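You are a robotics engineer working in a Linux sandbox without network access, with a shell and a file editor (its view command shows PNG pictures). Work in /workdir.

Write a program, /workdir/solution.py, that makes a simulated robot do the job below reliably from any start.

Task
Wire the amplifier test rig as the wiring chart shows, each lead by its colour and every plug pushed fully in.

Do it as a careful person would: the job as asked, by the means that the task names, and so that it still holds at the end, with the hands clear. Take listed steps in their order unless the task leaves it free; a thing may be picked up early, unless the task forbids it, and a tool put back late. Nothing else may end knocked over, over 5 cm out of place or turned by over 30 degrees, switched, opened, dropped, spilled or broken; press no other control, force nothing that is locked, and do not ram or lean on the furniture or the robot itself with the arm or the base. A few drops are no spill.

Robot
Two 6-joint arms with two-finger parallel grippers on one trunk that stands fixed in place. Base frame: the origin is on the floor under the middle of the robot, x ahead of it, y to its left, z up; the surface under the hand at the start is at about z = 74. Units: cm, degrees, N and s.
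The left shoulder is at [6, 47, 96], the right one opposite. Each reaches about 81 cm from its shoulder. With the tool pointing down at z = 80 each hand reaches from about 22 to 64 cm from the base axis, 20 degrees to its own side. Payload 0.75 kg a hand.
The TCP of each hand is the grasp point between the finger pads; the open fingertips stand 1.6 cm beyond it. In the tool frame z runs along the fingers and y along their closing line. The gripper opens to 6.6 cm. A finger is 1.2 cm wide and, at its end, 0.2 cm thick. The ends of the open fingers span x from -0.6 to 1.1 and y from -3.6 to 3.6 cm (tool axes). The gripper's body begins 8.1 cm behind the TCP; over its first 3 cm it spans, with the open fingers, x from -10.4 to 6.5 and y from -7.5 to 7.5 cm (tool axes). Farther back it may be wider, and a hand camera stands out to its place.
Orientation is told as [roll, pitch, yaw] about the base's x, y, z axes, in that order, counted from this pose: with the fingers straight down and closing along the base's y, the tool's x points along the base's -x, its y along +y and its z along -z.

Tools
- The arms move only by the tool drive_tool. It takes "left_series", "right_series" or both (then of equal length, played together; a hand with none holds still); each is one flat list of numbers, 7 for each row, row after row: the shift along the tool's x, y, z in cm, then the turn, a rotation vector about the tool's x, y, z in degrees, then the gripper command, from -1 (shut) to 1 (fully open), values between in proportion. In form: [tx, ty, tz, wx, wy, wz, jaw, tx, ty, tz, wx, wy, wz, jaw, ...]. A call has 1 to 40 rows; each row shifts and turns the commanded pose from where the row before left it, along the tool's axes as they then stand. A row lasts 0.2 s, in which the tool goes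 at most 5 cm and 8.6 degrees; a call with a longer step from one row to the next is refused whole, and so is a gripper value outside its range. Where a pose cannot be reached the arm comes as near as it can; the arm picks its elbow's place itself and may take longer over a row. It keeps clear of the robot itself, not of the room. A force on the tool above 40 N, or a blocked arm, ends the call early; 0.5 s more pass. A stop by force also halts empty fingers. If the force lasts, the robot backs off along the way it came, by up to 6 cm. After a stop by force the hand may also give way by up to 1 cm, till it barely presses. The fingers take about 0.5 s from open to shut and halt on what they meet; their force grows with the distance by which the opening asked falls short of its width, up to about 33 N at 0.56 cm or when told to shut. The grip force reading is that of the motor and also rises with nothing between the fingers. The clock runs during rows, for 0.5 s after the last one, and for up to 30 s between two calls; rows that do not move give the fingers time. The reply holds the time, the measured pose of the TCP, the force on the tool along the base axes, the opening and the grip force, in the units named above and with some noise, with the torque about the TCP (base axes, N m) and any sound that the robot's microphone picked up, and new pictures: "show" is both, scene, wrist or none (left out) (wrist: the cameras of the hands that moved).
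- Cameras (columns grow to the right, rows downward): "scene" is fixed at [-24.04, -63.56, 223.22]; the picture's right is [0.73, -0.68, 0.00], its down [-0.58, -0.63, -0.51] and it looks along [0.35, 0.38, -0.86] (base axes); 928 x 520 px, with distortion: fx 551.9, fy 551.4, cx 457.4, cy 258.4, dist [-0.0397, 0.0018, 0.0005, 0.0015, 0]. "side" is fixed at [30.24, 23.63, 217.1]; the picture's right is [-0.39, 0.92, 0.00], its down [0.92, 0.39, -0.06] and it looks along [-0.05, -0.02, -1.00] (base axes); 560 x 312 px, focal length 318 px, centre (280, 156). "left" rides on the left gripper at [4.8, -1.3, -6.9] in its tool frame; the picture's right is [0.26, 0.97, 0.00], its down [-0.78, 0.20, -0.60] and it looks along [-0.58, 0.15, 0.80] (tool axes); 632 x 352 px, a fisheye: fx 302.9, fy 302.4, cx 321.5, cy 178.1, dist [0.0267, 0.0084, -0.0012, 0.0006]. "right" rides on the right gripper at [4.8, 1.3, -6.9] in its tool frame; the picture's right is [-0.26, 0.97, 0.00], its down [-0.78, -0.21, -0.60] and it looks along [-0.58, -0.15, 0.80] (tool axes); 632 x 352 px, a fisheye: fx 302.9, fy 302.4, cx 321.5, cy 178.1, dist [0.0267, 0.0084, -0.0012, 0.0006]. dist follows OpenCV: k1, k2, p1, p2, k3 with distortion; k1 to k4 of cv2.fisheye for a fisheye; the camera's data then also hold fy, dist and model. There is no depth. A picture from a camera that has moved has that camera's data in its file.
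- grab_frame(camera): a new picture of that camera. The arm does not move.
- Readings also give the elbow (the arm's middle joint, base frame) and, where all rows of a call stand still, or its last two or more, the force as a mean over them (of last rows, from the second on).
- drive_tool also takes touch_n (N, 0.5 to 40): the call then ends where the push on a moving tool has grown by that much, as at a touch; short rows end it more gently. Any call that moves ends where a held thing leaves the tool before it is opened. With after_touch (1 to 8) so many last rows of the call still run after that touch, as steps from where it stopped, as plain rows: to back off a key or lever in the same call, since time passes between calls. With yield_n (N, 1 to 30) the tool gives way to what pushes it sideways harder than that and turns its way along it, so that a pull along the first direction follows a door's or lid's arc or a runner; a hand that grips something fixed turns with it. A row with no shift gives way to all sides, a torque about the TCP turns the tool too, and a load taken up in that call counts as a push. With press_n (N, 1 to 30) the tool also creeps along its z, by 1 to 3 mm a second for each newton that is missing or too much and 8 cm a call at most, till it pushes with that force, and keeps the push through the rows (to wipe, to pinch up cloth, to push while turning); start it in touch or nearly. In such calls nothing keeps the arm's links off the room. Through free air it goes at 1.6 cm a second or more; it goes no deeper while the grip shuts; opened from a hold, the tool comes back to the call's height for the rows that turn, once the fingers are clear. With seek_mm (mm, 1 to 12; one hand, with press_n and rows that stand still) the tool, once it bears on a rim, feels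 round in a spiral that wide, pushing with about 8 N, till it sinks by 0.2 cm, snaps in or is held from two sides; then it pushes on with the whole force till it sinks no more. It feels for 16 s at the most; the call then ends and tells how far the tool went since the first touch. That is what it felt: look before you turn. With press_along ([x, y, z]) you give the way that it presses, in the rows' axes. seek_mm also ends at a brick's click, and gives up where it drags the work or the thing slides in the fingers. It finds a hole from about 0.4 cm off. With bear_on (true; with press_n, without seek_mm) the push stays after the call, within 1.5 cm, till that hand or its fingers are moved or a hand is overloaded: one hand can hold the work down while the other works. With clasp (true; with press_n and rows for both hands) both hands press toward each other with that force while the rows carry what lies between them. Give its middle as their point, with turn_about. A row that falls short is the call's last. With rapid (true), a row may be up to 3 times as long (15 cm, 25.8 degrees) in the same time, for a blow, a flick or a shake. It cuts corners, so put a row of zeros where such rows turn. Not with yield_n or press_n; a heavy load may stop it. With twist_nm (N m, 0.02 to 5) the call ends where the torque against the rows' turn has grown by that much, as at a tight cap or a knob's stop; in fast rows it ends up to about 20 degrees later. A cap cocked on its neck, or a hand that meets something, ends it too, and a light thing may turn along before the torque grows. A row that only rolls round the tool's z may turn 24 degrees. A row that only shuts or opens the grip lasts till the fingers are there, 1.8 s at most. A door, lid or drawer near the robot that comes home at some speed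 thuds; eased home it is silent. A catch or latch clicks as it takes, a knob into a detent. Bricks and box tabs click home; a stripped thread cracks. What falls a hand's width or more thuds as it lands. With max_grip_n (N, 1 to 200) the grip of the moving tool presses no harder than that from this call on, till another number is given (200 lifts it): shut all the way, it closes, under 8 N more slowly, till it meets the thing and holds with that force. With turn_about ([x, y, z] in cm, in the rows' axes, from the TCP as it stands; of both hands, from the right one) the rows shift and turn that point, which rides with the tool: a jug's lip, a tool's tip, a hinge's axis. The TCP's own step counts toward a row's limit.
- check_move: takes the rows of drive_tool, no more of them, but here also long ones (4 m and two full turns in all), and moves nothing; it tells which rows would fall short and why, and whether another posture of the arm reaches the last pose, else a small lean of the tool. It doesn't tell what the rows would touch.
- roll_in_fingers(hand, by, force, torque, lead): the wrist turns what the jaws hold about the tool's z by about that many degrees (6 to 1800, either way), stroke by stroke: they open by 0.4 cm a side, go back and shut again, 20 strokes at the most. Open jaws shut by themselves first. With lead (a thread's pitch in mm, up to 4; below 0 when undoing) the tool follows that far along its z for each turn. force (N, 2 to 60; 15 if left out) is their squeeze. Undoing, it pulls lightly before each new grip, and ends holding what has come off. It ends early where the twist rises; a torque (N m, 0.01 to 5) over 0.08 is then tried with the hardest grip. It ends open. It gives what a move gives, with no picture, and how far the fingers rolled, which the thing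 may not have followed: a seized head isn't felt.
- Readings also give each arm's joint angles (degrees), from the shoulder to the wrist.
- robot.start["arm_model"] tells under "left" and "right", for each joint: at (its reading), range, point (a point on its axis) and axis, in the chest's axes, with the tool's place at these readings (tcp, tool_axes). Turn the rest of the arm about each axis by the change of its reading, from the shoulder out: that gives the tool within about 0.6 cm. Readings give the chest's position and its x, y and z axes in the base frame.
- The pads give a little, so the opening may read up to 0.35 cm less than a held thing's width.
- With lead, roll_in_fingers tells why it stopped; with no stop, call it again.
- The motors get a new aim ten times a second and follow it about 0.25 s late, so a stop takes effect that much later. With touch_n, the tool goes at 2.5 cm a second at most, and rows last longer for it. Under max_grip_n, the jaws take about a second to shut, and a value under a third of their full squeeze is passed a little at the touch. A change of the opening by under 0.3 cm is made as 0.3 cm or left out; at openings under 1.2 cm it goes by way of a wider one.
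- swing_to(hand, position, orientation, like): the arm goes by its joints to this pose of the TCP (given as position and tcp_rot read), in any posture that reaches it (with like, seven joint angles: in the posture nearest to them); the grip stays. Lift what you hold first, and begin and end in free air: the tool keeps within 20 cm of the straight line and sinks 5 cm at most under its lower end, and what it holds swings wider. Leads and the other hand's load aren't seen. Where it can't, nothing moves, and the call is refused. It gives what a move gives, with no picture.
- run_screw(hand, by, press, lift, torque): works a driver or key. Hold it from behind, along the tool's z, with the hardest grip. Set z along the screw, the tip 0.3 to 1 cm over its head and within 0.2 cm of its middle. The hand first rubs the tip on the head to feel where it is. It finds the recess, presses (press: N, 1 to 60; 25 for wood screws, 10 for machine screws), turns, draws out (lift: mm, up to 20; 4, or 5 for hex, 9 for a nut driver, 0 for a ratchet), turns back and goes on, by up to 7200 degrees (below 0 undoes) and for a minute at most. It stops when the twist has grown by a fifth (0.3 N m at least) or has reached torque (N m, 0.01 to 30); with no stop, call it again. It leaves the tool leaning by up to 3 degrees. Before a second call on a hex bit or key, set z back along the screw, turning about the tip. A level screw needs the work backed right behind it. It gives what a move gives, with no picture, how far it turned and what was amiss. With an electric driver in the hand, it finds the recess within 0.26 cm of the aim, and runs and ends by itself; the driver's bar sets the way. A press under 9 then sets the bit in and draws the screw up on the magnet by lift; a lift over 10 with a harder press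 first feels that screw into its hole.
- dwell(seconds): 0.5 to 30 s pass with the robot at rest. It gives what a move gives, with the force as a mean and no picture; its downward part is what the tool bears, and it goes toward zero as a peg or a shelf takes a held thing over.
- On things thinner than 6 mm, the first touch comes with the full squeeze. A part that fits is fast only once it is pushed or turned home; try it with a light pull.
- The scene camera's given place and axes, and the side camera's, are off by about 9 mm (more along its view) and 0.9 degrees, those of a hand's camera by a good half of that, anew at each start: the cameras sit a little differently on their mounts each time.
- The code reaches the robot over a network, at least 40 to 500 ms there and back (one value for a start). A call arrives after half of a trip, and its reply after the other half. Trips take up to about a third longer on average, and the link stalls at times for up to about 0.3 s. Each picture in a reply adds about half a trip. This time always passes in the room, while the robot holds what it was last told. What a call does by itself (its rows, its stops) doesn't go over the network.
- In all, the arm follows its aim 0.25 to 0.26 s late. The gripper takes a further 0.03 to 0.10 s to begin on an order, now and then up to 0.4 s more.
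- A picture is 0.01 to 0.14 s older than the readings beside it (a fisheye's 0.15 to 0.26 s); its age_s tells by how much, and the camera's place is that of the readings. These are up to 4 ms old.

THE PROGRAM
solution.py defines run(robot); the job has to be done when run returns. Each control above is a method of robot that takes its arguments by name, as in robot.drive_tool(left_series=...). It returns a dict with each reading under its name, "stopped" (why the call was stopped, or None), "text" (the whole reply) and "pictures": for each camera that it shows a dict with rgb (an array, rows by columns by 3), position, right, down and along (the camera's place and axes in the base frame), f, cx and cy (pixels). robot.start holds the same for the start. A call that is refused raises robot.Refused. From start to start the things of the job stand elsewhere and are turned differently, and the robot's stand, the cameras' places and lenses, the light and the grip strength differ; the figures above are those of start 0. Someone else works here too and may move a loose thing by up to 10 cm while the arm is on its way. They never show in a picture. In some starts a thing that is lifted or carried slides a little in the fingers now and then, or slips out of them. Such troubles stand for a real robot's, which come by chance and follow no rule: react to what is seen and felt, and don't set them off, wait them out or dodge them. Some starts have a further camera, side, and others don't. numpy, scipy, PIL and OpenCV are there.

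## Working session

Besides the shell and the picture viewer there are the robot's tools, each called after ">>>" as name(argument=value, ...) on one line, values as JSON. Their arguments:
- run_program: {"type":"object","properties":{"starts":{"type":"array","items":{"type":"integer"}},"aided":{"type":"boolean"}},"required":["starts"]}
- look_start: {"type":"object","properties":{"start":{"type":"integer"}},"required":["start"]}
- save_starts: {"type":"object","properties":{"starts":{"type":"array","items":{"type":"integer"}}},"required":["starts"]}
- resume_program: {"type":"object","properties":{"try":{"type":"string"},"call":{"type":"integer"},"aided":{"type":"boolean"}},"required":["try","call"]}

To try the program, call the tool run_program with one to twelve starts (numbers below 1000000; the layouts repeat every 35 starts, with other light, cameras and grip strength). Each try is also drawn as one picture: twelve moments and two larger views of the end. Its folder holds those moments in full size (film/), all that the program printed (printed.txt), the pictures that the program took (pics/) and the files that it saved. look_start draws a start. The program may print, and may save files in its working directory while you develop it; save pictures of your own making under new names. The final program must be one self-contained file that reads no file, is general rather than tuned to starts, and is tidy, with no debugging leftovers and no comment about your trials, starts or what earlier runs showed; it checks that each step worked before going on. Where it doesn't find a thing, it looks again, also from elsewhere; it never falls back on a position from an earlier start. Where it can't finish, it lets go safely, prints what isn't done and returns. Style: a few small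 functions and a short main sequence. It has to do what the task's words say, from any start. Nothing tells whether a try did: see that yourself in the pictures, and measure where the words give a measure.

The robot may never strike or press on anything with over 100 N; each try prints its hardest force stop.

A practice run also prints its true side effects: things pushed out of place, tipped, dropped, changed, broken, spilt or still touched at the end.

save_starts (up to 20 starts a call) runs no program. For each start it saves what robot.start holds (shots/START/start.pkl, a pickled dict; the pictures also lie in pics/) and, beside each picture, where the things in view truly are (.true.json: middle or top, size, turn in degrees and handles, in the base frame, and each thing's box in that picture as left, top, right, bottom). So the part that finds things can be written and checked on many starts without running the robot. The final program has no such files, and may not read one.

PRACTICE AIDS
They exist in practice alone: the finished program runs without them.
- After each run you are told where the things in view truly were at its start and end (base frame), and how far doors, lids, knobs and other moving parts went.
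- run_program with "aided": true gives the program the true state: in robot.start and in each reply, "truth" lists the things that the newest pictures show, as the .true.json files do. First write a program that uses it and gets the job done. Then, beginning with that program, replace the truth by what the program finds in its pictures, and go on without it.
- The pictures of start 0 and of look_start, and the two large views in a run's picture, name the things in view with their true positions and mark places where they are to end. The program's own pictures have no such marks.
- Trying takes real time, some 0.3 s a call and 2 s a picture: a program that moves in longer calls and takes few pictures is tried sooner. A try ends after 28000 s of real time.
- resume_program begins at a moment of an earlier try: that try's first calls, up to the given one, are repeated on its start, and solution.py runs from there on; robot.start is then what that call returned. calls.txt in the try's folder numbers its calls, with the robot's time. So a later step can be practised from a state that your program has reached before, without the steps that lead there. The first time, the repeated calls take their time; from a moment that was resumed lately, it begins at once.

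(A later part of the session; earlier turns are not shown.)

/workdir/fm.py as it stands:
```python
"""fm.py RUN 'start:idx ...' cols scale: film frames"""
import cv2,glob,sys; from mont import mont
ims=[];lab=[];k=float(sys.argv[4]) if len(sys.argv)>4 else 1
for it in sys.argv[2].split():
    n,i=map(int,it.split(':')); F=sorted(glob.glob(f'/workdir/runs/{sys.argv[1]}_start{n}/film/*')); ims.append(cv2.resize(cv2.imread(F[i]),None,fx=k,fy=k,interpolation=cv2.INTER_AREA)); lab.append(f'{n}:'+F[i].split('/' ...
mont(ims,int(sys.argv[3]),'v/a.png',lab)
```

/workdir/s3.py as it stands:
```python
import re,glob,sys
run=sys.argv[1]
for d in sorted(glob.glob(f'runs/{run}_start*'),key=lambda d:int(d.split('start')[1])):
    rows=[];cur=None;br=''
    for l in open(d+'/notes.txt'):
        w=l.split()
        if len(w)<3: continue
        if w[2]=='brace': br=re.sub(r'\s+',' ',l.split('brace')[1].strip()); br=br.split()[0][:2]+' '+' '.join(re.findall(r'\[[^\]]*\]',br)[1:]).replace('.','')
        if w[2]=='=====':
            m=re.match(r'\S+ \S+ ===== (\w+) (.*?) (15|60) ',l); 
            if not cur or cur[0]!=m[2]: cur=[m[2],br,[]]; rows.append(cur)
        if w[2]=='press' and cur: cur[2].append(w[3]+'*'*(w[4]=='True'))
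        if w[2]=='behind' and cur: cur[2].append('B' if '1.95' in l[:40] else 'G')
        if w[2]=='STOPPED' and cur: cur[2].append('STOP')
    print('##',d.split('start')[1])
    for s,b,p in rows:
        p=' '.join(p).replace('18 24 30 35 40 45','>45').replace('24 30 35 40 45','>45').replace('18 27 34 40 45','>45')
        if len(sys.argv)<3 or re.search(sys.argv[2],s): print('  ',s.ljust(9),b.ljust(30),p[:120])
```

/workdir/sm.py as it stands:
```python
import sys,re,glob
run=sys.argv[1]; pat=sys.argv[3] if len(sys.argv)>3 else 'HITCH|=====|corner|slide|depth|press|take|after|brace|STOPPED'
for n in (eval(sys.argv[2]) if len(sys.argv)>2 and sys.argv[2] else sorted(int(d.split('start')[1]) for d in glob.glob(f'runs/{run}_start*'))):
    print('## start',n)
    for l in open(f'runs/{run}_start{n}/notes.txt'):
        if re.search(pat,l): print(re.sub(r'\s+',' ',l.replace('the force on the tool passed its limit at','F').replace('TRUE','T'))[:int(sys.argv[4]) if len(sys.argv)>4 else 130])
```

>>> run_program(starts=[8,10,0,25,33,19,9,26,11,30,1,17], aided=true)

```text
start 8: the program ran to its end; ended at 883 s after 483 calls; force stops 1, the hardest at 40 N; side effects: none; picture: runs/045_start8/film.png
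truly, at the start (base frame, cm): patch lead middle [32.8, 65.0, 74.2]; banana plug middle [25.0, 56.8, 74.6], turned 146.0 degrees; banana plug middle [28.1, 54.7, 74.6], turned 146.0 degrees; patch lead middle [26.5, 75.7, 74.2]; banana plug middle [20.3, 66.1, 74.6], turned 157.0 degrees; banana plug middle [23.8, 64.7, 74.6], turned 157.0 degrees; patch lead middle [37.9, 79.9, 74.2]; banana plug middle [35.2, 68.8, 74.6], turned 176.0 degrees; banana plug middle [39.0, 68.5, 74.6], turned 176.0 degrees; patch lead middle [23.5, -66.0, 74.2]; jack plug middle [20.6, -55.2, 74.6], turned 5.0 degrees; jack plug middle [24.4, -54.8, 74.6], turned 5.0 degrees; patch lead middle [30.3, -67.6, 74.2]; banana plug middle [28.4, -56.4, 74.6], turned 0.0 degrees; banana plug middle [32.2, -56.4, 74.6], turned 0.0 degrees; patch lead middle [38.4, -74.6, 74.2]
truly, at the end (base frame, cm): patch lead middle [35.0, 24.8, 75.8]; banana plug middle [45.5, 20.5, 78.3], turned -90.0 degrees; banana plug middle [45.6, 29.8, 78.3], turned -90.0 degrees; patch lead middle [35.9, 13.8, 76.3]; banana plug middle [45.6, 9.1, 78.3], turned -90.0 degrees; banana plug middle [45.6, 16.5, 78.3], turned -90.0 degrees; patch lead middle [38.7, 19.7, 77.7]; banana plug middle [45.6, 34.2, 78.3], turned -89.0 degrees; banana plug middle [45.6, 5.5, 78.3], turned -90.0 degrees; patch lead middle [37.1, -6.3, 76.2]; jack plug middle [45.5, 1.3, 78.3], turned -90.0 degrees; jack plug middle [45.4, -14.7, 78.3], turned -90.0 degrees; patch lead middle [37.4, -14.0, 76.8]; banana plug middle [45.6, -25.0, 78.3], turned -90.0 degrees; banana plug middle [45.6, -2.9, 78.3], turned -90.0 degrees; patch lead middle [37.4, -17.9, 77.1]
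calls 483 sim 883.1 real 5848

start 10: the program ran to its end; ended at 929 s after 467 calls; force stops 0; side effects: wash tee was pushed out of place; rig is still touched; picture: runs/045_start10/film.png
truly, at the start (base frame, cm): patch lead middle [49.3, 62.9, 74.4]; banana plug middle [41.4, 54.8, 74.6], turned 145.0 degrees; banana plug middle [44.5, 52.6, 74.6], turned 145.0 degrees; patch lead middle [25.1, 63.3, 74.2]; banana plug middle [27.4, 52.2, 74.6], turned -159.0 degrees; banana plug middle [30.9, 53.6, 74.6], turned -159.0 degrees; patch lead middle [39.8, 79.9, 74.2]; banana plug middle [39.6, 68.5, 74.6], turned -172.0 degrees; banana plug middle [43.4, 69.1, 74.6], turned -172.0 degrees; patch lead middle [26.1, -71.0, 74.2]; jack plug middle [26.1, -59.7, 74.6], turned -10.0 degrees; jack plug middle [29.9, -60.4, 74.6], turned -10.0 degrees; patch lead middle [36.8, -71.7, 74.2]; banana plug middle [34.3, -60.6, 74.6], turned 3.0 degrees; banana plug middle [38.1, -60.4, 74.6], turned 3.0 degrees; patch lead middle [43.5, -71.3, 74.2]
truly, at the end (base frame, cm): patch lead middle [35.0, 35.4, 77.0]; banana plug middle [36.9, 20.1, 78.3], turned -90.0 degrees; patch lead middle [26.9, 12.5, 75.9]; banana plug middle [36.9, 16.1, 78.3], turned -90.0 degrees; banana plug middle [36.9, 8.7, 78.3], turned -90.0 degrees; patch lead middle [30.0, 19.3, 76.8]; banana plug middle [36.8, 33.8, 78.4], turned -89.0 degrees; banana plug middle [36.9, 5.1, 78.3], turned -90.0 degrees; patch lead middle [28.3, -7.0, 76.2]; jack plug middle [36.8, -15.1, 78.3], turned -90.0 degrees; jack plug middle [36.8, 0.9, 78.3], turned -89.0 degrees; patch lead middle [26.2, -35.4, 75.0]; banana plug middle [37.0, -25.4, 78.3], turned -89.0 degrees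; banana plug middle [30.8, -51.9, 74.6], turned -155.0 degrees; patch lead middle [43.5, -71.3, 74.2]; banana plug middle [41.6, -60.2, 74.6], turned 0.0 degrees
Not done: the red lead is not fully in supply +
calls 468 sim 928.5 real 8410

start 0: the program ran to its end; ended at 1012 s after 566 calls; force stops 0; side effects: none; picture: runs/045_start0/film.png
truly, at the start (base frame, cm): patch lead middle [36.1, 70.9, 74.2]; banana plug middle [36.5, 59.5, 74.6], turned -168.0 degrees; banana plug middle [40.2, 60.3, 74.6], turned -168.0 degrees; patch lead middle [23.2, 85.1, 74.2]; banana plug middle [26.0, 74.1, 74.6], turned -156.0 degrees; banana plug middle [29.4, 75.7, 74.6], turned -156.0 degrees; patch lead middle [32.1, 69.8, 74.4]; banana plug middle [29.0, 58.7, 74.6], turned 178.0 degrees; banana plug middle [32.8, 58.6, 74.6], turned 178.0 degrees; patch lead middle [34.0, -70.1, 74.2]; jack plug middle [35.7, -60.9, 74.6], turned 8.0 degrees; jack plug middle [39.5, -60.4, 74.6], turned 8.0 degrees; patch lead middle [25.6, -58.8, 74.2]; banana plug middle [24.3, -47.5, 74.6], turned -3.0 degrees; banana plug middle [28.1, -47.7, 74.6], turned -3.0 degrees; patch lead middle [43.2, -60.8, 74.2]
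truly, at the end (base frame, cm): patch lead middle [44.5, 33.2, 76.1]; banana plug middle [50.3, 35.0, 78.3], turned -90.0 degrees; banana plug middle [50.3, 25.7, 78.3], turned -90.0 degrees; patch lead middle [40.2, 18.3, 76.0]; banana plug middle [50.3, 21.7, 78.3], turned -90.0 degrees; banana plug middle [50.3, 14.3, 78.3], turned -91.0 degrees; patch lead middle [43.1, 25.1, 76.8]; banana plug middle [50.4, 39.4, 78.3], turned -90.0 degrees; banana plug middle [50.2, 10.7, 78.3], turned -91.0 degrees; patch lead middle [42.0, -1.9, 76.2]; jack plug middle [50.0, -9.5, 78.3], turned -91.0 degrees; jack plug middle [50.1, 6.5, 78.3], turned -90.0 degrees; patch lead middle [41.8, -8.7, 76.8]; banana plug middle [50.0, -19.8, 78.3], turned -91.0 degrees; banana plug middle [50.1, 2.3, 78.3], turned -90.0 degrees; patch lead middle [41.8, -12.5, 76.8]
calls 566 sim 1012.2 real 6880

start 25: the program ran to its end; ended at 1062 s after 551 calls; force stops 0; side effects: none; picture: runs/045_start25/film.png
truly, at the start (base frame, cm): patch lead middle [22.2, 67.0, 74.2]; banana plug middle [25.8, 56.2, 74.6], turned -152.0 degrees; banana plug middle [29.1, 57.9, 74.6], turned -152.0 degrees; patch lead middle [20.6, 80.8, 74.3]; banana plug middle [21.1, 69.4, 74.6], turned -168.0 degrees; banana plug middle [24.8, 70.2, 74.6], turned -168.0 degrees; patch lead middle [33.0, 65.8, 74.2]; banana plug middle [34.1, 54.5, 74.6], turned -165.0 degrees; banana plug middle [37.8, 55.5, 74.6], turned -165.0 degrees; patch lead middle [21.4, -71.4, 74.2]; jack plug middle [19.6, -60.3, 74.6], turned -1.0 degrees; jack plug middle [23.4, -60.4, 74.6], turned -1.0 degrees; patch lead middle [32.8, -69.6, 74.4]; banana plug middle [28.0, -59.1, 74.6],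 turned 17.0 degrees; banana plug middle [31.9, -58.4, 74.6], turned 11.0 degrees; patch lead middle [35.3, -66.4, 74.2]
truly, at the end (base frame, cm): patch lead middle [34.7, 25.4, 76.0]; banana plug middle [45.5, 20.8, 78.3], turned -90.0 degrees; banana plug middle [45.5, 30.1, 78.3], turned -90.0 degrees; patch lead middle [35.4, 13.1, 75.9]; banana plug middle [45.5, 16.7, 78.3], turned -90.0 degrees; banana plug middle [45.4, 9.4, 78.3], turned -90.0 degrees; patch lead middle [39.2, 19.9, 78.1]; banana plug middle [45.4, 5.8, 78.3], turned -90.0 degrees; banana plug middle [45.5, 34.4, 78.3], turned -90.0 degrees; patch lead middle [37.4, -6.4, 76.2]; jack plug middle [45.3, 1.6, 78.3], turned -90.0 degrees; jack plug middle [45.3, -14.4, 78.3], turned -90.0 degrees; patch lead middle [37.3, -13.7, 76.8]; banana plug middle [45.4, -24.7, 78.3], turned -90.0 degrees; banana plug middle [45.4, -2.7, 78.3], turned -90.0 degrees; patch lead middle [37.3, -17.6, 76.8]
calls 551 sim 1061.5 real 6655

start 33: the program ran to its end; ended at 1040 s after 574 calls; force stops 2, the hardest at 40 N; side effects: none; picture: runs/045_start33/film.png
truly, at the start (base frame, cm): patch lead middle [34.2, 90.7, 74.2]; banana plug middle [32.7, 79.4, 74.6], turned -178.0 degrees; banana plug middle [36.5, 79.5, 74.6], turned -178.0 degrees; patch lead middle [40.3, 76.8, 74.2]; banana plug middle [34.2, 67.2, 74.6], turned 157.0 degrees; banana plug middle [37.7, 65.7, 74.6], turned 157.0 degrees; patch lead middle [51.5, 87.6, 74.2]; banana plug middle [46.1, 77.5, 74.6], turned 161.0 degrees; banana plug middle [49.7, 76.3, 74.6], turned 161.0 degrees; patch lead middle [30.2, -57.1, 74.2]; jack plug middle [28.4, -46.0, 74.6], turned 0.0 degrees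; jack plug middle [32.2, -46.0, 74.6], turned 0.0 degrees; patch lead middle [40.9, -61.7, 74.4]; banana plug middle [34.1, -52.8, 74.6], turned 24.0 degrees; banana plug middle [37.4, -50.8, 74.6], turned 22.0 degrees; patch lead middle [43.3, -61.5, 74.4]
truly, at the end (base frame, cm): patch lead middle [39.9, 35.3, 75.8]; banana plug middle [50.6, 31.3, 78.3], turned -90.0 degrees; banana plug middle [50.4, 40.6, 78.3], turned -90.0 degrees; patch lead middle [40.5, 23.7, 76.0]; banana plug middle [50.6, 27.3, 78.3], turned -90.0 degrees; banana plug middle [50.6, 19.9, 78.3], turned -90.0 degrees; patch lead middle [43.3, 30.4, 77.3]; banana plug middle [50.5, 44.9, 78.4], turned -89.0 degrees; banana plug middle [50.6, 16.3, 78.3], turned -90.0 degrees; patch lead middle [41.9, 4.0, 76.2]; jack plug middle [50.6, -3.9, 78.3], turned -90.0 degrees; jack plug middle [50.5, 12.0, 78.3], turned -89.0 degrees; patch lead middle [43.1, -3.4, 76.6]; banana plug middle [50.7, -14.2, 78.3], turned -90.0 degrees; banana plug middle [50.6, 7.8, 78.3], turned -90.0 degrees; patch lead middle [43.0, -6.2, 77.0]
calls 574 sim 1040.2 real 7432

start 19: the program ran to its end; ended at 975 s after 597 calls; force stops 3, the hardest at 40 N; side effects: none; picture: runs/045_start19/film.png
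truly, at the start (base frame, cm): patch lead middle [35.1, 56.2, 74.2]; banana plug middle [36.9, 44.9, 74.6], turned -161.0 degrees; banana plug middle [40.5, 46.1, 74.6], turned -161.0 degrees; patch lead middle [27.0, 59.5, 74.2]; banana plug middle [28.5, 48.3, 74.6], turned -163.0 degrees; banana plug middle [32.1, 49.4, 74.6], turned -163.0 degrees; patch lead middle [41.0, 67.1, 74.2]; banana plug middle [40.3, 55.7, 74.6], turned -174.0 degrees; banana plug middle [44.1, 56.1, 74.6], turned -174.0 degrees; patch lead middle [32.4, -73.5, 74.2]; jack plug middle [35.3, -66.0, 74.6], turned 13.0 degrees; jack plug middle [39.0, -65.2, 74.6], turned 13.0 degrees; patch lead middle [35.9, -84.5, 74.3]; banana plug middle [34.0, -74.1, 74.6], turned 6.0 degrees; banana plug middle [37.8, -73.7, 74.6], turned 6.0 degrees; patch lead middle [42.8, -83.2, 74.2]
truly, at the end (base frame, cm): patch lead middle [40.1, 14.3, 75.9]; banana plug middle [50.7, 9.7, 78.3], turned -91.0 degrees; banana plug middle [50.8, 19.0, 78.3], turned -91.0 degrees; patch lead middle [40.6, 2.3, 75.9]; banana plug middle [50.6, 5.7, 78.3], turned -90.0 degrees; banana plug middle [50.6, -1.7, 78.3], turned -91.0 degrees; patch lead middle [43.6, 9.1, 77.4]; banana plug middle [50.8, 23.4, 78.4], turned -90.0 degrees; banana plug middle [50.5, -5.3, 78.3], turned -91.0 degrees; patch lead middle [42.0, -16.8, 76.4]; jack plug middle [50.2, -25.5, 78.3], turned -91.0 degrees; jack plug middle [50.4, -9.5, 78.3], turned -90.0 degrees; patch lead middle [42.8, -24.7, 77.2]; banana plug middle [50.2, -35.8, 78.3], turned -91.0 degrees; banana plug middle [50.4, -13.7, 78.3], turned -90.0 degrees; patch lead middle [42.9, -28.3, 76.6]
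calls 597 sim 975.2 real 6948

start 9: the program ran to its end; ended at 995 s after 556 calls; force stops 2, the hardest at 40 N; side effects: none; picture: runs/045_start9/film.png
truly, at the start (base frame, cm): patch lead middle [27.3, 62.6, 74.2]; banana plug middle [30.5, 51.7, 74.6], turned -154.0 degrees; banana plug middle [33.9, 53.4, 74.6], turned -154.0 degrees; patch lead middle [17.0, 74.6, 74.1]; banana plug middle [22.2, 64.6, 74.6], turned -143.0 degrees; banana plug middle [25.3, 66.8, 74.6], turned -143.0 degrees; patch lead middle [35.2, 79.1, 74.2]; banana plug middle [36.0, 67.8, 74.6], turned -166.0 degrees; banana plug middle [39.7, 68.7, 74.6], turned -166.0 degrees; patch lead middle [19.6, -65.5, 74.2]; jack plug middle [20.6, -54.3, 74.6], turned -15.0 degrees; jack plug middle [24.2, -55.3, 74.6], turned -15.0 degrees; patch lead middle [29.8, -68.0, 74.2]; banana plug middle [28.2, -56.8, 74.6], turned -1.0 degrees; banana plug middle [32.0, -56.9, 74.6], turned -1.0 degrees; patch lead middle [39.2, -67.3, 74.2]
truly, at the end (base frame, cm): patch lead middle [39.5, 27.7, 76.2]; banana plug middle [45.7, 29.7, 78.3], turned -90.0 degrees; banana plug middle [45.6, 20.4, 78.3], turned -91.0 degrees; patch lead middle [36.0, 13.5, 76.3]; banana plug middle [45.6, 9.0, 78.3], turned -90.0 degrees; banana plug middle [45.7, 16.4, 78.3], turned -90.0 degrees; patch lead middle [38.4, 19.8, 76.8]; banana plug middle [45.8, 34.0, 78.3], turned -90.0 degrees; banana plug middle [45.6, 5.4, 78.3], turned -91.0 degrees; patch lead middle [37.1, -6.5, 76.1]; jack plug middle [45.4, 1.2, 78.3], turned -90.0 degrees; jack plug middle [45.3, -14.8, 78.3], turned -91.0 degrees; patch lead middle [37.1, -14.1, 76.8]; banana plug middle [45.2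, -25.1, 78.3], turned -91.0 degrees; banana plug middle [45.5, -3.1, 78.3], turned -90.0 degrees; patch lead middle [37.2, -17.8, 76.8]
calls 556 sim 995.1 real 6748

start 26: the program ran to its end; ended at 973 s after 497 calls; force stops 1, the hardest at 40 N; side effects: none; picture: runs/045_start26/film.png
truly, at the start (base frame, cm): patch lead middle [37.3, 73.1, 74.2]; banana plug middle [34.1, 62.1, 74.6], turned 173.0 degrees; banana plug middle [38.0, 61.8, 74.6], turned 174.0 degrees; patch lead middle [20.3, 75.3, 74.2]; banana plug middle [24.2, 64.7, 74.6], turned -150.0 degrees; banana plug middle [27.5, 66.5, 74.6], turned -150.0 degrees; patch lead middle [39.7, 82.3, 74.3]; banana plug middle [41.0, 71.1, 74.6], turned -165.0 degrees; banana plug middle [44.9, 72.0, 74.6], turned -162.0 degrees; patch lead middle [18.9, -68.2, 74.2]; jack plug middle [20.7, -57.1, 74.6], turned -19.0 degrees; jack plug middle [24.3, -58.3, 74.6], turned -19.0 degrees; patch lead middle [29.7, -62.9, 74.2]; banana plug middle [29.4, -51.5, 74.6], turned -8.0 degrees; banana plug middle [33.2, -52.1, 74.6], turned -8.0 degrees; patch lead middle [38.1, -67.9, 74.2]
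truly, at the end (base frame, cm): patch lead middle [34.8, 30.4, 75.8]; banana plug middle [45.3, 26.1, 78.3], turned -90.0 degrees; banana plug middle [45.4, 35.4, 78.3], turned -90.0 degrees; patch lead middle [35.3, 18.6, 76.0]; banana plug middle [45.3, 22.1, 78.3], turned -90.0 degrees; banana plug middle [45.3, 14.7, 78.3], turned -90.0 degrees; patch lead middle [38.6, 25.4, 77.6]; banana plug middle [45.5, 39.8, 78.3], turned -90.0 degrees; banana plug middle [45.4, 11.1, 78.3], turned -91.0 degrees; patch lead middle [37.3, -0.9, 76.1]; jack plug middle [45.2, 6.9, 78.3], turned -90.0 degrees; jack plug middle [45.2, -9.1, 78.3], turned -90.0 degrees; patch lead middle [37.2, -8.3, 76.8]; banana plug middle [45.2, -19.4, 78.3], turned -91.0 degrees; banana plug middle [45.3, 2.7, 78.3], turned -90.0 degrees; patch lead middle [37.1, -12.2, 76.8]
calls 497 sim 973.0 real 6231

start 11: the program ran to its end; ended at 882 s after 535 calls; force stops 4, the hardest at 40 N; side effects: none; picture: runs/045_start11/film.png
truly, at the start (base frame, cm): patch lead middle [43.0, 65.9, 74.2]; banana plug middle [37.2, 56.1, 74.6], turned 159.0 degrees; banana plug middle [40.8, 54.8, 74.6], turned 159.0 degrees; patch lead middle [17.8, 75.7, 74.2]; banana plug middle [22.3, 65.3, 74.6], turned -147.0 degrees; banana plug middle [25.5, 67.3, 74.6], turned -147.0 degrees; patch lead middle [46.1, 76.5, 74.3]; banana plug middle [39.9, 67.0, 74.6], turned 157.0 degrees; banana plug middle [43.4, 65.4, 74.6], turned 157.0 degrees; patch lead middle [25.1, -69.8, 74.3]; jack plug middle [21.4, -59.2, 74.6], turned 10.0 degrees; jack plug middle [25.1, -58.6, 74.6], turned 9.0 degrees; patch lead middle [27.6, -68.4, 74.4]; banana plug middle [29.0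, -56.1, 74.6], turned -15.0 degrees; banana plug middle [33.3, -59.6, 74.6], turned -12.0 degrees; patch lead middle [38.5, -71.3, 74.2]
truly, at the end (base frame, cm): patch lead middle [34.9, 24.9, 75.9]; banana plug middle [45.6, 20.3, 78.3], turned -90.0 degrees; banana plug middle [45.6, 29.6, 78.3], turned -90.0 degrees; patch lead middle [35.9, 13.2, 76.3]; banana plug middle [45.6, 8.9, 78.3], turned -90.0 degrees; banana plug middle [45.5, 16.3, 78.3], turned -90.0 degrees; patch lead middle [39.3, 19.4, 78.0]; banana plug middle [45.6, 5.3, 78.3], turned -91.0 degrees; banana plug middle [45.7, 33.9, 78.3], turned -90.0 degrees; patch lead middle [37.7, -6.9, 76.1]; jack plug middle [45.5, 1.1, 78.3], turned -90.0 degrees; jack plug middle [45.3, -14.9, 78.3], turned -90.0 degrees; patch lead middle [37.1, -14.2, 76.8]; banana plug middle [45.4, -25.2, 78.3], turned -91.0 degrees; banana plug middle [45.5, -3.2, 78.3], turned -90.0 degrees; patch lead middle [37.3, -18.0, 76.8]
calls 535 sim 881.9 real 6350

start 30: the program ran to its end; ended at 898 s after 508 calls; force stops 1, the hardest at 40 N; side effects: none; picture: runs/045_start30/film.png
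truly, at the start (base frame, cm): patch lead middle [35.9, 78.5, 74.2]; banana plug middle [29.2, 69.3, 74.6], turned 159.0 degrees; banana plug middle [32.6, 67.6, 74.6], turned 153.0 degrees; patch lead middle [19.4, 73.7, 74.2]; banana plug middle [20.7, 62.4, 74.6], turned -164.0 degrees; banana plug middle [24.3, 63.5, 74.6], turned -164.0 degrees; patch lead middle [38.2, 81.5, 74.5]; banana plug middle [38.1, 69.5, 74.6], turned -170.0 degrees; banana plug middle [42.4, 71.3, 74.6], turned -174.0 degrees; patch lead middle [22.6, -73.5, 74.2]; jack plug middle [20.6, -62.4, 74.6], turned 1.0 degrees; jack plug middle [24.4, -62.4, 74.6], turned 1.0 degrees; patch lead middle [33.0, -72.3, 74.3]; banana plug middle [29.4, -60.2, 74.6], turned 12.0 degrees; banana plug middle [33.8, -62.4, 74.6], turned 18.0 degrees; patch lead middle [37.9, -73.6, 74.3]
truly, at the end (base frame, cm): patch lead middle [34.7, 25.0, 75.9]; banana plug middle [45.5, 20.5, 78.3], turned -90.0 degrees; banana plug middle [45.3, 29.8, 78.3], turned -90.0 degrees; patch lead middle [36.1, 13.8, 76.5]; banana plug middle [45.4, 9.1, 78.3], turned -90.0 degrees; banana plug middle [45.4, 16.5, 78.3], turned -90.0 degrees; patch lead middle [38.2, 19.8, 77.4]; banana plug middle [45.5, 34.2, 78.3], turned -90.0 degrees; banana plug middle [45.4, 5.5, 78.3], turned -90.0 degrees; patch lead middle [37.5, -6.7, 76.1]; jack plug middle [45.3, 1.3, 78.3], turned -90.0 degrees; jack plug middle [45.3, -14.7, 78.3], turned -90.0 degrees; patch lead middle [37.8, -13.9, 76.3]; banana plug middle [45.3, -25.0, 78.3], turned -90.0 degrees; banana plug middle [45.4, -2.9, 78.3], turned -89.0 degrees; patch lead middle [37.3, -17.8, 76.8]
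calls 508 sim 898.2 real 5750

start 1: the program ran to its end; ended at 862 s after 513 calls; force stops 3, the hardest at 40 N; side effects: none; picture: runs/045_start1/film.png
truly, at the start (base frame, cm): patch lead middle [28.2, 63.6, 74.2]; banana plug middle [29.1, 52.3, 74.6], turned -166.0 degrees; banana plug middle [32.8, 53.2, 74.6], turned -166.0 degrees; patch lead middle [36.9, 74.8, 74.2]; banana plug middle [35.1, 63.5, 74.6], turned -179.0 degrees; banana plug middle [38.9, 63.6, 74.6], turned -179.0 degrees; patch lead middle [53.5, 73.4, 74.2]; banana plug middle [46.2, 64.7, 74.6], turned 150.0 degrees; banana plug middle [49.5, 62.8, 74.6], turned 150.0 degrees; patch lead middle [28.0, -74.5, 74.2]; jack plug middle [26.0, -63.4, 74.6], turned 0.0 degrees; jack plug middle [29.8, -63.4, 74.6], turned 0.0 degrees; patch lead middle [38.6, -74.9, 74.2]; banana plug middle [33.4, -64.4, 74.6], turned 20.0 degrees; banana plug middle [36.7, -64.2, 74.6], turned 18.0 degrees; patch lead middle [43.5, -76.4, 74.4]
truly, at the end (base frame, cm): patch lead middle [39.9, 20.1, 75.9]; banana plug middle [50.6, 15.4, 78.3], turned -91.0 degrees; banana plug middle [50.7, 24.7, 78.3], turned -91.0 degrees; patch lead middle [40.4, 8.2, 76.0]; banana plug middle [50.5, 11.4, 78.3], turned -90.0 degrees; banana plug middle [50.4, 4.0, 78.3], turned -91.0 degrees; patch lead middle [43.3, 14.8, 77.4]; banana plug middle [50.6, 29.1, 78.3], turned -90.0 degrees; banana plug middle [50.4, 0.4, 78.3], turned -91.0 degrees; patch lead middle [41.6, -11.7, 76.2]; jack plug middle [50.1, -19.8, 78.3], turned -91.0 degrees; jack plug middle [50.3, -3.8, 78.3], turned -90.0 degrees; patch lead middle [41.9, -19.0, 76.9]; banana plug middle [50.1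, -30.1, 78.3], turned -91.0 degrees; banana plug middle [50.3, -8.0, 78.3], turned -90.0 degrees; patch lead middle [42.0, -22.8, 76.8]
calls 513 sim 862.2 real 6068

start 17: the program ran to its end; ended at 922 s after 537 calls; force stops 2, the hardest at 40 N; side effects: none; picture: runs/045_start17/film.png
truly, at the start (base frame, cm): patch lead middle [38.1, 82.3, 74.2]; banana plug middle [34.3, 71.6, 74.6], turned 170.0 degrees; banana plug middle [38.0, 70.9, 74.6], turned 170.0 degrees; patch lead middle [32.2, 71.3, 74.2]; banana plug middle [35.9, 62.2, 74.6], turned -173.0 degrees; banana plug middle [39.6, 62.6, 74.6], turned -173.0 degrees; patch lead middle [45.1, 79.1, 74.2]; banana plug middle [43.9, 67.8, 74.6], turned -176.0 degrees; banana plug middle [47.7, 68.0, 74.6], turned -176.0 degrees; patch lead middle [29.1, -63.3, 74.2]; jack plug middle [25.0, -52.8, 74.6], turned 12.0 degrees; jack plug middle [28.7, -52.0, 74.6], turned 12.0 degrees; patch lead middle [37.1, -68.0, 74.2]; banana plug middle [33.2, -57.3, 74.6], turned 11.0 degrees; banana plug middle [36.9, -56.6, 74.6], turned 11.0 degrees; patch lead middle [44.5, -62.6, 74.2]
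truly, at the end (base frame, cm): patch lead middle [39.7, 30.3, 75.9]; banana plug middle [50.4, 26.0, 78.3], turned -90.0 degrees; banana plug middle [50.4, 35.3, 78.3], turned -90.0 degrees; patch lead middle [40.6, 17.3, 75.9]; banana plug middle [50.4, 22.0, 78.3], turned -90.0 degrees; banana plug middle [50.4, 14.6, 78.3], turned -90.0 degrees; patch lead middle [43.2, 25.3, 77.5]; banana plug middle [50.5, 39.7, 78.4], turned -90.0 degrees; banana plug middle [50.4, 11.0, 78.3], turned -91.0 degrees; patch lead middle [41.7, -1.1, 76.1]; jack plug middle [50.2, -9.2, 78.3], turned -91.0 degrees; jack plug middle [50.2, 6.8, 78.3], turned -90.0 degrees; patch lead middle [42.2, -8.4, 76.7]; banana plug middle [50.2, -19.5, 78.3], turned -91.0 degrees; banana plug middle [50.3, 2.6, 78.3], turned -90.0 degrees; patch lead middle [42.1, -12.2, 76.8]
calls 537 sim 921.8 real 6570
```

```bash
cd /workdir; rm -rf src_045; cp -r src src_045; python s3.py 045 | cut -c1-150; python sm.py 045 "" "HITCH|adrift|thud" 150 | grep -v "out of reach" | cut -c1-130
```

```text
## 0
   COM       21 [11 2 16] [67 24 28]        18 27 18 24 30 35 40*
   DC +      11 [13 4 15] [67 24 28]        18 24 30 35*
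   10A       23 [29 15 22] [67 24 28]       18 24*
   supply +  32 [20 4 26] [67 24 28]        18 >45 B >45 G 24 30*
   supply -  36 [22 13 15] [67 18 26]       18 24 30 35*
   DC -      8. [14 4 15] [68 18 26]        18 27 >45*
   OUT       8. [ 7 0 19] [65 23 30]        18 24 30 35*
   IN        8. [ 0 4 16] [95 51 23]        18 24*
   speaker + 19 [ 5 1 19] [66 22 29]        18 24 30 35 40*
   SPK +     8. [ 5 2 19] [90 44 23]        >45 B >45*
   speaker - 20 [ 7 2 17] [61 17 31]        >45 B 18*
   SPK -     9. [ 1 5 18] [88 40 22]        18 24*
## 1
   COM       10 [23 15 10] [65 17 28]       18 24*
   DC +      9. [17 6 17] [81 30 22]        STOP 18 24*
   10A       14 [13 4 19] [63 15 29]        18 18 24 30*
   supply +  23 [ 9 -2 22] [64 15 29]       >45 STOP B >45 G 24 30 35*
   supply -  27 [15 1 16] [64 16 30]        >45
   DC -      8. [18 5 18] [85 34 22]        18 24*
   OUT       19 [21 -9 16] [66 25 28]       18 24 30 35*
   IN        8. [16 -4 16] [78 32 24]       18 24*
   speaker + 27 [20 -7 21] [62 20 29]       >45 B STOP 18 27*
   SPK +     8. [15 -5 13] [63 20 29]       18 24 30*
   speaker - 31 [13 -1 16] [63 20 29]       18 24 30 35*
   SPK -     9. [14 -2 19] [63 20 29]       18 24 30 35*
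## 8
   COM       14 [ 8 -1 16] [66 15 32]       18 24 30 35*
   DC +      9. [11 0 18] [66 15 33]        STOP 18 24*
   10A       18 [11 2 11] [67 15 32]        >45*
   supply +  28 [22 6 17] [67 15 32]        18 24 30*
   supply -  32 [21 6 17] [67 14 32]        18 24 30 35 40*
   DC -      8. [ 9 0 14] [78 25 26]        18 24 30*
   OUT       13 [11 -2 18] [67 21 31]       18 24 30*
   IN        8. [ 5 3 18] [91 45 24]        18 24*
   speaker + 23 [12 -0 22] [67 20 31]       >45 B 18 27 34*
   SPK +     8. [ 5 3 16] [84 35 24]        18 24 30*
   speaker - 25 [ 8 4 22] [64 16 31]        18 24 30*
   SPK -     9. [ 6 4 16] [84 29 22]        18 24 30 35*
## 9
   COM       14 [14 10 1] [66 19 27]        18 24 30 35*
   DC +      9. [15 2 10] [67 17 28]        18 24 30 35*
   10A       18 [11 -3 12] [67 17 28]       18 24 30*
   supply +  28 [26 10 19] [68 17 29]       18 24 30 35*
   supply -  30 [16 1 18] [68 17 29]        >45 B STOP 18 27 34 40 G 24*
   DC -      8. [18 7 17] [81 25 21]        18 24 30*
   OUT       13 [16 -6 18] [66 19 30]       18 24 30*
   IN        8. [ 6 3 17] [91 41 23]        18 18 24*
   speaker + 23 [14 -1 20] [64 15 30]       >45 B 18 27*
   SPK +     8. [12 -1 18] [82 28 23]       >45 B 18 27*
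   speaker - 27 [21 -8 20] [65 14 30]       >45 B 18 27 34 40*
   SPK -     9. [ 7 2 16] [79 22 24]        18 24 30*
## 10
   COM       16 [20 9 17] [66 24 31]        >45*
   DC +      9. [12 2 17] [66 23 31]        >45*
   10A       20 [11 1 16] [66 23 31]        18 24 30 35 40*
   supply -  32 [20 10 18] [63 21 32]       18 24 30 35 40*
   DC -      8. [22 9 16] [75 30 27]        >45*
   OUT       15 [10 -2 18] [66 28 32]       >45*
   IN        8. [12 -4 15] [86 45 27]       18 27 >45 B >45 G 24 30*
   speaker + 23 [18 -8 17] [63 24 33]       18 24 30 35*
## 11
   COM       14 [18 7 18] [65 19 28]        18 24 30*
   DC +      9. [10 -0 18] [65 18 29]       18 24 30*
   10A       18 [10 0 18] [66 18 29]        18 24 30 35*
   supply +  28 [20 7 23] [66 18 29]        STOP >45 B 18 27 34*
   supply -  32 [20 1 25] [66 16 30]        >45 STOP B 18 27 34 40 G 24*
   DC -      8. [ 8 -1 15] [80 27 22]       STOP 18 24 30 35*
   OUT       13 [15 -5 18] [67 19 27]       18 24 30*
   IN        8. [16 -4 16] [91 43 21]       18 24 30 35*
   speaker + 23 [19 -6 22] [67 20 27]       18 24 30 35*
   SPK +     8. [14 -4 15] [84 34 20]       STOP 18 24 30*
   speaker - 25 [ 24 -13 22] [62 16 29]     >45*
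   SPK -     9. [16 -6 16] [81 27 21]       18 24 30 35*
## 17
   COM       21 [ 4 -5 16] [64 19 33]       18 24 30 35 40*
   DC +      14 [11 1 16] [64 19 33]        >45 B 18 27 34*
   10A       25 [ 5 -6 20] [64 20 33]       18 24 30 35*
   supply +  34 [16 4 22] [64 20 33]        18 24 30 35 40*
   supply -  39 [14 0 24] [64 20 33]        18 18 24 30 35*
   DC -      10 [16 0 26] [64 19 33]        18 24 30*
   OUT       11 [12 -2 15] [67 25 29]       >45 B STOP G 24 30 35 40*
   IN        8. [10 -1 14] [96 52 24]       STOP 18 24 30*
   speaker + 19 [ 8 -0 18] [66 20 30]       18 24 30 35 40*
   SPK +     8. [14 -2 17] [91 45 22]       18 24 30*
   speaker - 23 [12 -1 21] [67 21 29]       >45 B 18 27*
   SPK -     9. [16 -5 16] [89 40 22]       18 24 30 35*
## 19
   COM       8. [16 5 19] [72 25 29]        18 24 30 35 40*
   DC +      9. [10 1 17] [90 45 24]        18 18 18 18 >45 B 18 27 34 40*
   10A       9. [ 1 -8 20] [67 21 31]       >45 STOP B 18 27 34*
   supply +  19 [14 6 10] [67 21 31]        18 27 18 24 30 35 40*
   supply -  23 [24 15 16] [67 21 31]       18 24 30 35*
   DC -      8. [16 2 15] [95 50 24]        18 24 30*
   OUT       22 [ 22 -12 16] [64 15 28]     18 24 30*
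   IN        8. [ 9 -1 18] [64 15 28]       >45 B 18 27 34*
   speaker + 32 [22 -7 25] [64 16 28]       18 24 30 35*
   SPK +     10 [17 -2 26] [64 15 28]       18 24*
   speaker - 36 [15 -1 27] [64 15 28]       18 24 30*
   SPK -     16 [ 20 -10 17] [63 20 29]     18 24 30* STOP STOP
## 25
   COM       14 [20 10 18] [66 19 27]       >45*
   DC +      9. [10 -1 18] [67 19 27]       18 24 30 35*
   10A       18 [11 -1 17] [67 19 27]       18 24 30 35*
   supply +  28 [20 8 20] [67 20 27]        18 24 30 35 40*
   supply -  32 [17 3 22] [67 20 27]        18 24 30*
   DC -      8. [17 7 17] [78 28 22]        18 24 30 35*
   OUT       13 [ 0 7 18] [65 22 30]        18 24 30 35 40*
   IN        8. [10 -2 17] [90 48 22]       >45 B >45 G >45 B >45 G
   speaker + 23 [14 -4 25] [67 23 28]       18 24 30 35 40*
   SPK +     8. [ 6 2 16] [83 37 22]        18 >45 B 18 27 34*
   speaker - 25 [16 -3 20] [63 18 29]       18 24 30 35*
   SPK -     9. [ 8 2 18] [82 32 21]        18 24 30 35 40*
## 26
   COM       19 [10 1 18] [65 22 30]        18 24 30*
   DC +      11 [12 2 18] [65 22 30]        18 24 30 35*
   10A       23 [18 5 22] [65 22 30]        18 24 30 35*
   supply +  32 [23 8 26] [65 22 29]        STOP 18 24 30 35 40*
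   supply -  36 [21 8 18] [65 21 29]        18 24 30 35 40*
   DC -      8. [16 3 18] [66 20 29]        18 24 30*
   OUT       8. [ 8 2 15] [65 20 30]        >45*
   IN        8. [12 -1 16] [97 51 24]       18 24 30*
   speaker + 16 [ 5 4 14] [63 15 31]        18 24*
   SPK +     8. [ 8 -1 15] [94 45 22]       >45 B >45 G >45 B >45*
   speaker - 20 [12 -4 17] [65 15 30]       18 24 30*
   SPK -     9. [ 8 1 17] [93 41 20]        18
## 30
   COM       14 [ 4 -5 17] [66 20 29]       18 24 30 35*
   DC +      9. [10 0 18] [66 20 30]        18 24 30*
   10A       18 [10 -1 19] [66 20 30]       18 24 30*
   supply +  28 [22 5 26] [66 20 30]        >45
   supply -  32 [17 1 28] [67 20 30]        18 18 24 30*
   DC -      8. [15 4 16] [79 27 24]        >45*
   OUT       13 [ 25 -18 10] [68 22 29]     18 24 30*
   IN        8. [18 -6 13] [92 46 22]       18 24*
   speaker + 23 [ 23 -16 12] [68 22 29]     >45 B 18 27 34 40*
   SPK +     8. [ 20 -10 13] [86 35 21]     18 24 30 35*
   speaker - 25 [ 29 -20 14] [64 16 29]     >45 B STOP 18 27*
   SPK -     9. [20 -8 18] [82 28 22]       18 24 30*
## 33
   COM       28 [13 -0 26] [71 23 28]       18 24 30 35*
   DC +      20 [15 1 26] [71 23 28]        18 24 30*
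   10A       32 [15 -1 27] [71 23 28]       18 18 24 30*
   supply +  41 [15 -1 27] [71 23 28]       >45 B >45 G 24 30* STOP
   supply -  41 [15 1 26] [62 15 30]        18 24 30*
   DC -      12 [18 2 25] [62 16 30]        18 27 18 24 30 35*
   OUT       8. [ 9 -1 14] [80 33 26]       18 24 30*
   IN        8. [ 6 -1 14] [105 62 26]      18 18 24 30 35* STOP
   speaker + 16 [-1 2 -1] [71 28 31]        18 24 30 35*
   SPK +     8. [16 -2 16] [96 54 26]       >45 B >45 G
   speaker - 20 [ 22 -10 19] [72 27 29]     18 24 30*
   SPK -     9. [20 -3 17] [94 51 25]       >45*
## start 0
## start 1
70 t136 adrift left 0 [-1.7 0.2 0.6] 
70 t136 adrift right 14.00 [-0.4 -0.2 -1.5] 
70 t136 HITCH the arm was stopped @ connect>fetch>take>set_jaws>drive 
169 t293 adrift left 0 [ 0.5 -0.3 1.6] 
169 t293 adrift right 18.00 [2.9 2.2 1. ] 
169 t293 HITCH the arm was stopped @ connect>plug_in>press_from_behind>bear>drive 
395 t663 adrift left 18.00 [-1.9 1.1 1.3] 
395 t663 adrift right 0 [-0.2 -1.2 -2. ] 
395 t663 HITCH the arm was stopped @ plug_in>press_from_behind>brace>bear>drive 
## start 8
69 t143 adrift left 0 [-0.8 -2.4 6.9] 
69 t143 adrift right 14.00 [-1.9 -2.1 0.2] 
69 t143 HITCH the arm was stopped @ connect>fetch>take>set_jaws>drive 
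## start 9
25 t66 adrift right 0 [1.3 0.3 0.6] 
25 t66 adrift left 0 [-1.4 0.1 -1.5] 
25 t66 HITCH the arm was stopped @ connect>brace>bear>drive 
28 t70 adrift right 5.00 [12.5 7.4 -1.1] 
196 t364 adrift right 22.00 [-5.3 -5.6 -0.2] 
196 t364 adrift left 0 [1.5 0.1 0.8] 
196 t364 HITCH the arm was stopped @ plug_in>press_from_behind>brace>bear>drive 
## start 10
136 t278 HITCH no loose red plug was found @ connect>fetch 
153 t316 HITCH no loose red plug was found @ connect>fetch 
197 t408 HITCH no loose red plug was found @ connect>fetch 
214 t447 HITCH no loose red plug was found @ connect>fetch 
230 t484 HITCH no loose red plug was found @ connect>fetch 
## start 11
130 t229 adrift left 0 [-1.6 -1.7 5.9] 
130 t229 adrift right 18.00 [-8.9 -8.1 0. ] 
130 t229 HITCH the arm was stopped @ connect>fetch>take>set_jaws>drive 
204 t351 adrift left 0 [-2.5 -2.2 1.2] 
204 t351 adrift right 26.00 [-5.7 -4.9 0.2] 
204 t351 HITCH the arm was stopped @ connect>plug_in>press_from_behind>bear>drive 
257 t436 adrift left 0 [-0.5 0.4 -2.6] 
257 t436 adrift right 14.00 [1.2 1.2 0.6] 
257 t436 HITCH the arm was stopped @ connect>fetch>take>set_jaws>drive 
418 t689 adrift right 0 [ 0.9 -0.6 0.1] 
418 t689 adrift left 14.00 [-0.9 0.2 -0.1] 
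418 t689 HITCH the arm was stopped @ connect>fetch>take>set_jaws>drive 
## start 17
293 t511 adrift left 14.00 [ 7. -5.2 2.5] 
293 t511 adrift right 0 [2.1 3.3 0.1] 
293 t511 HITCH the arm was stopped @ brace>hook_over>rise>move>drive 
331 t571 adrift right 0 [-2.9 -2. -2.5] 
331 t571 adrift left 14.00 [ 2.7 -0.3 0.5] 
331 t571 HITCH the arm was stopped @ connect>fetch>take>set_jaws>drive 
## start 19
190 t322 adrift left 0 [-0.6 1. 0.8] 
190 t322 adrift right 14.00 [-0.4 0.6 0. ] 
190 t322 HITCH the arm was stopped @ connect>plug_in>press_from_behind>bear>drive 
563 t922 adrift left 0 [ 2.4 -3.4 1.2] 
563 t922 adrift right 0 [0.9 0.7 2. ] 
563 t922 HITCH the arm was stopped @ slide_rig>shove>move>drive 
577 t943 adrift left 0 [ 5.4 -2.3 -1.5] 
577 t943 adrift right 0 [5.6 0.7 2. ] 
577 t943 HITCH the arm was stopped @ slide_rig>shove>move>drive 
## start 25
## start 26
131 t270 adrift left 0 [ 0.9 0.4 -5.2] 
131 t270 adrift right 22.00 [-7.1 -5.3 0.7] 
131 t270 HITCH the arm was stopped @ connect>fetch>take>set_jaws>drive 
## start 30
447 t789 adrift left 14.00 [-2.5 1.5 -0.9] 
447 t789 adrift right 0 [-1.2 -2.6 -1.8] 
447 t789 HITCH the arm was stopped @ plug_in>press_from_behind>brace>bear>drive 
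## start 33
181 t336 adrift right 22.00 [-13.8 -10.5 4.1] 
181 t336 adrift left 0 [-3.4 -1.3 -0.8] 
181 t336 HITCH the arm was stopped @ shove>park>rise>move>drive 
379 t690 adrift left 0 [ 4.6 -3.7 2.3] 
379 t690 adrift right 0 [0.1 0.7 1.2] 
379 t690 HITCH the arm was stopped @ connect>brace>bear>drive 
382 t694 adrift left 5.00 [-0.5 0.7 -0.9] 
```

```bash
cd /workdir; python fm.py 045 "8:11 0:11 25:11 33:11 19:11 9:11 26:11 11:11 30:11 1:11 17:11 10:11" 3 .8
```

```text
(no output)
```

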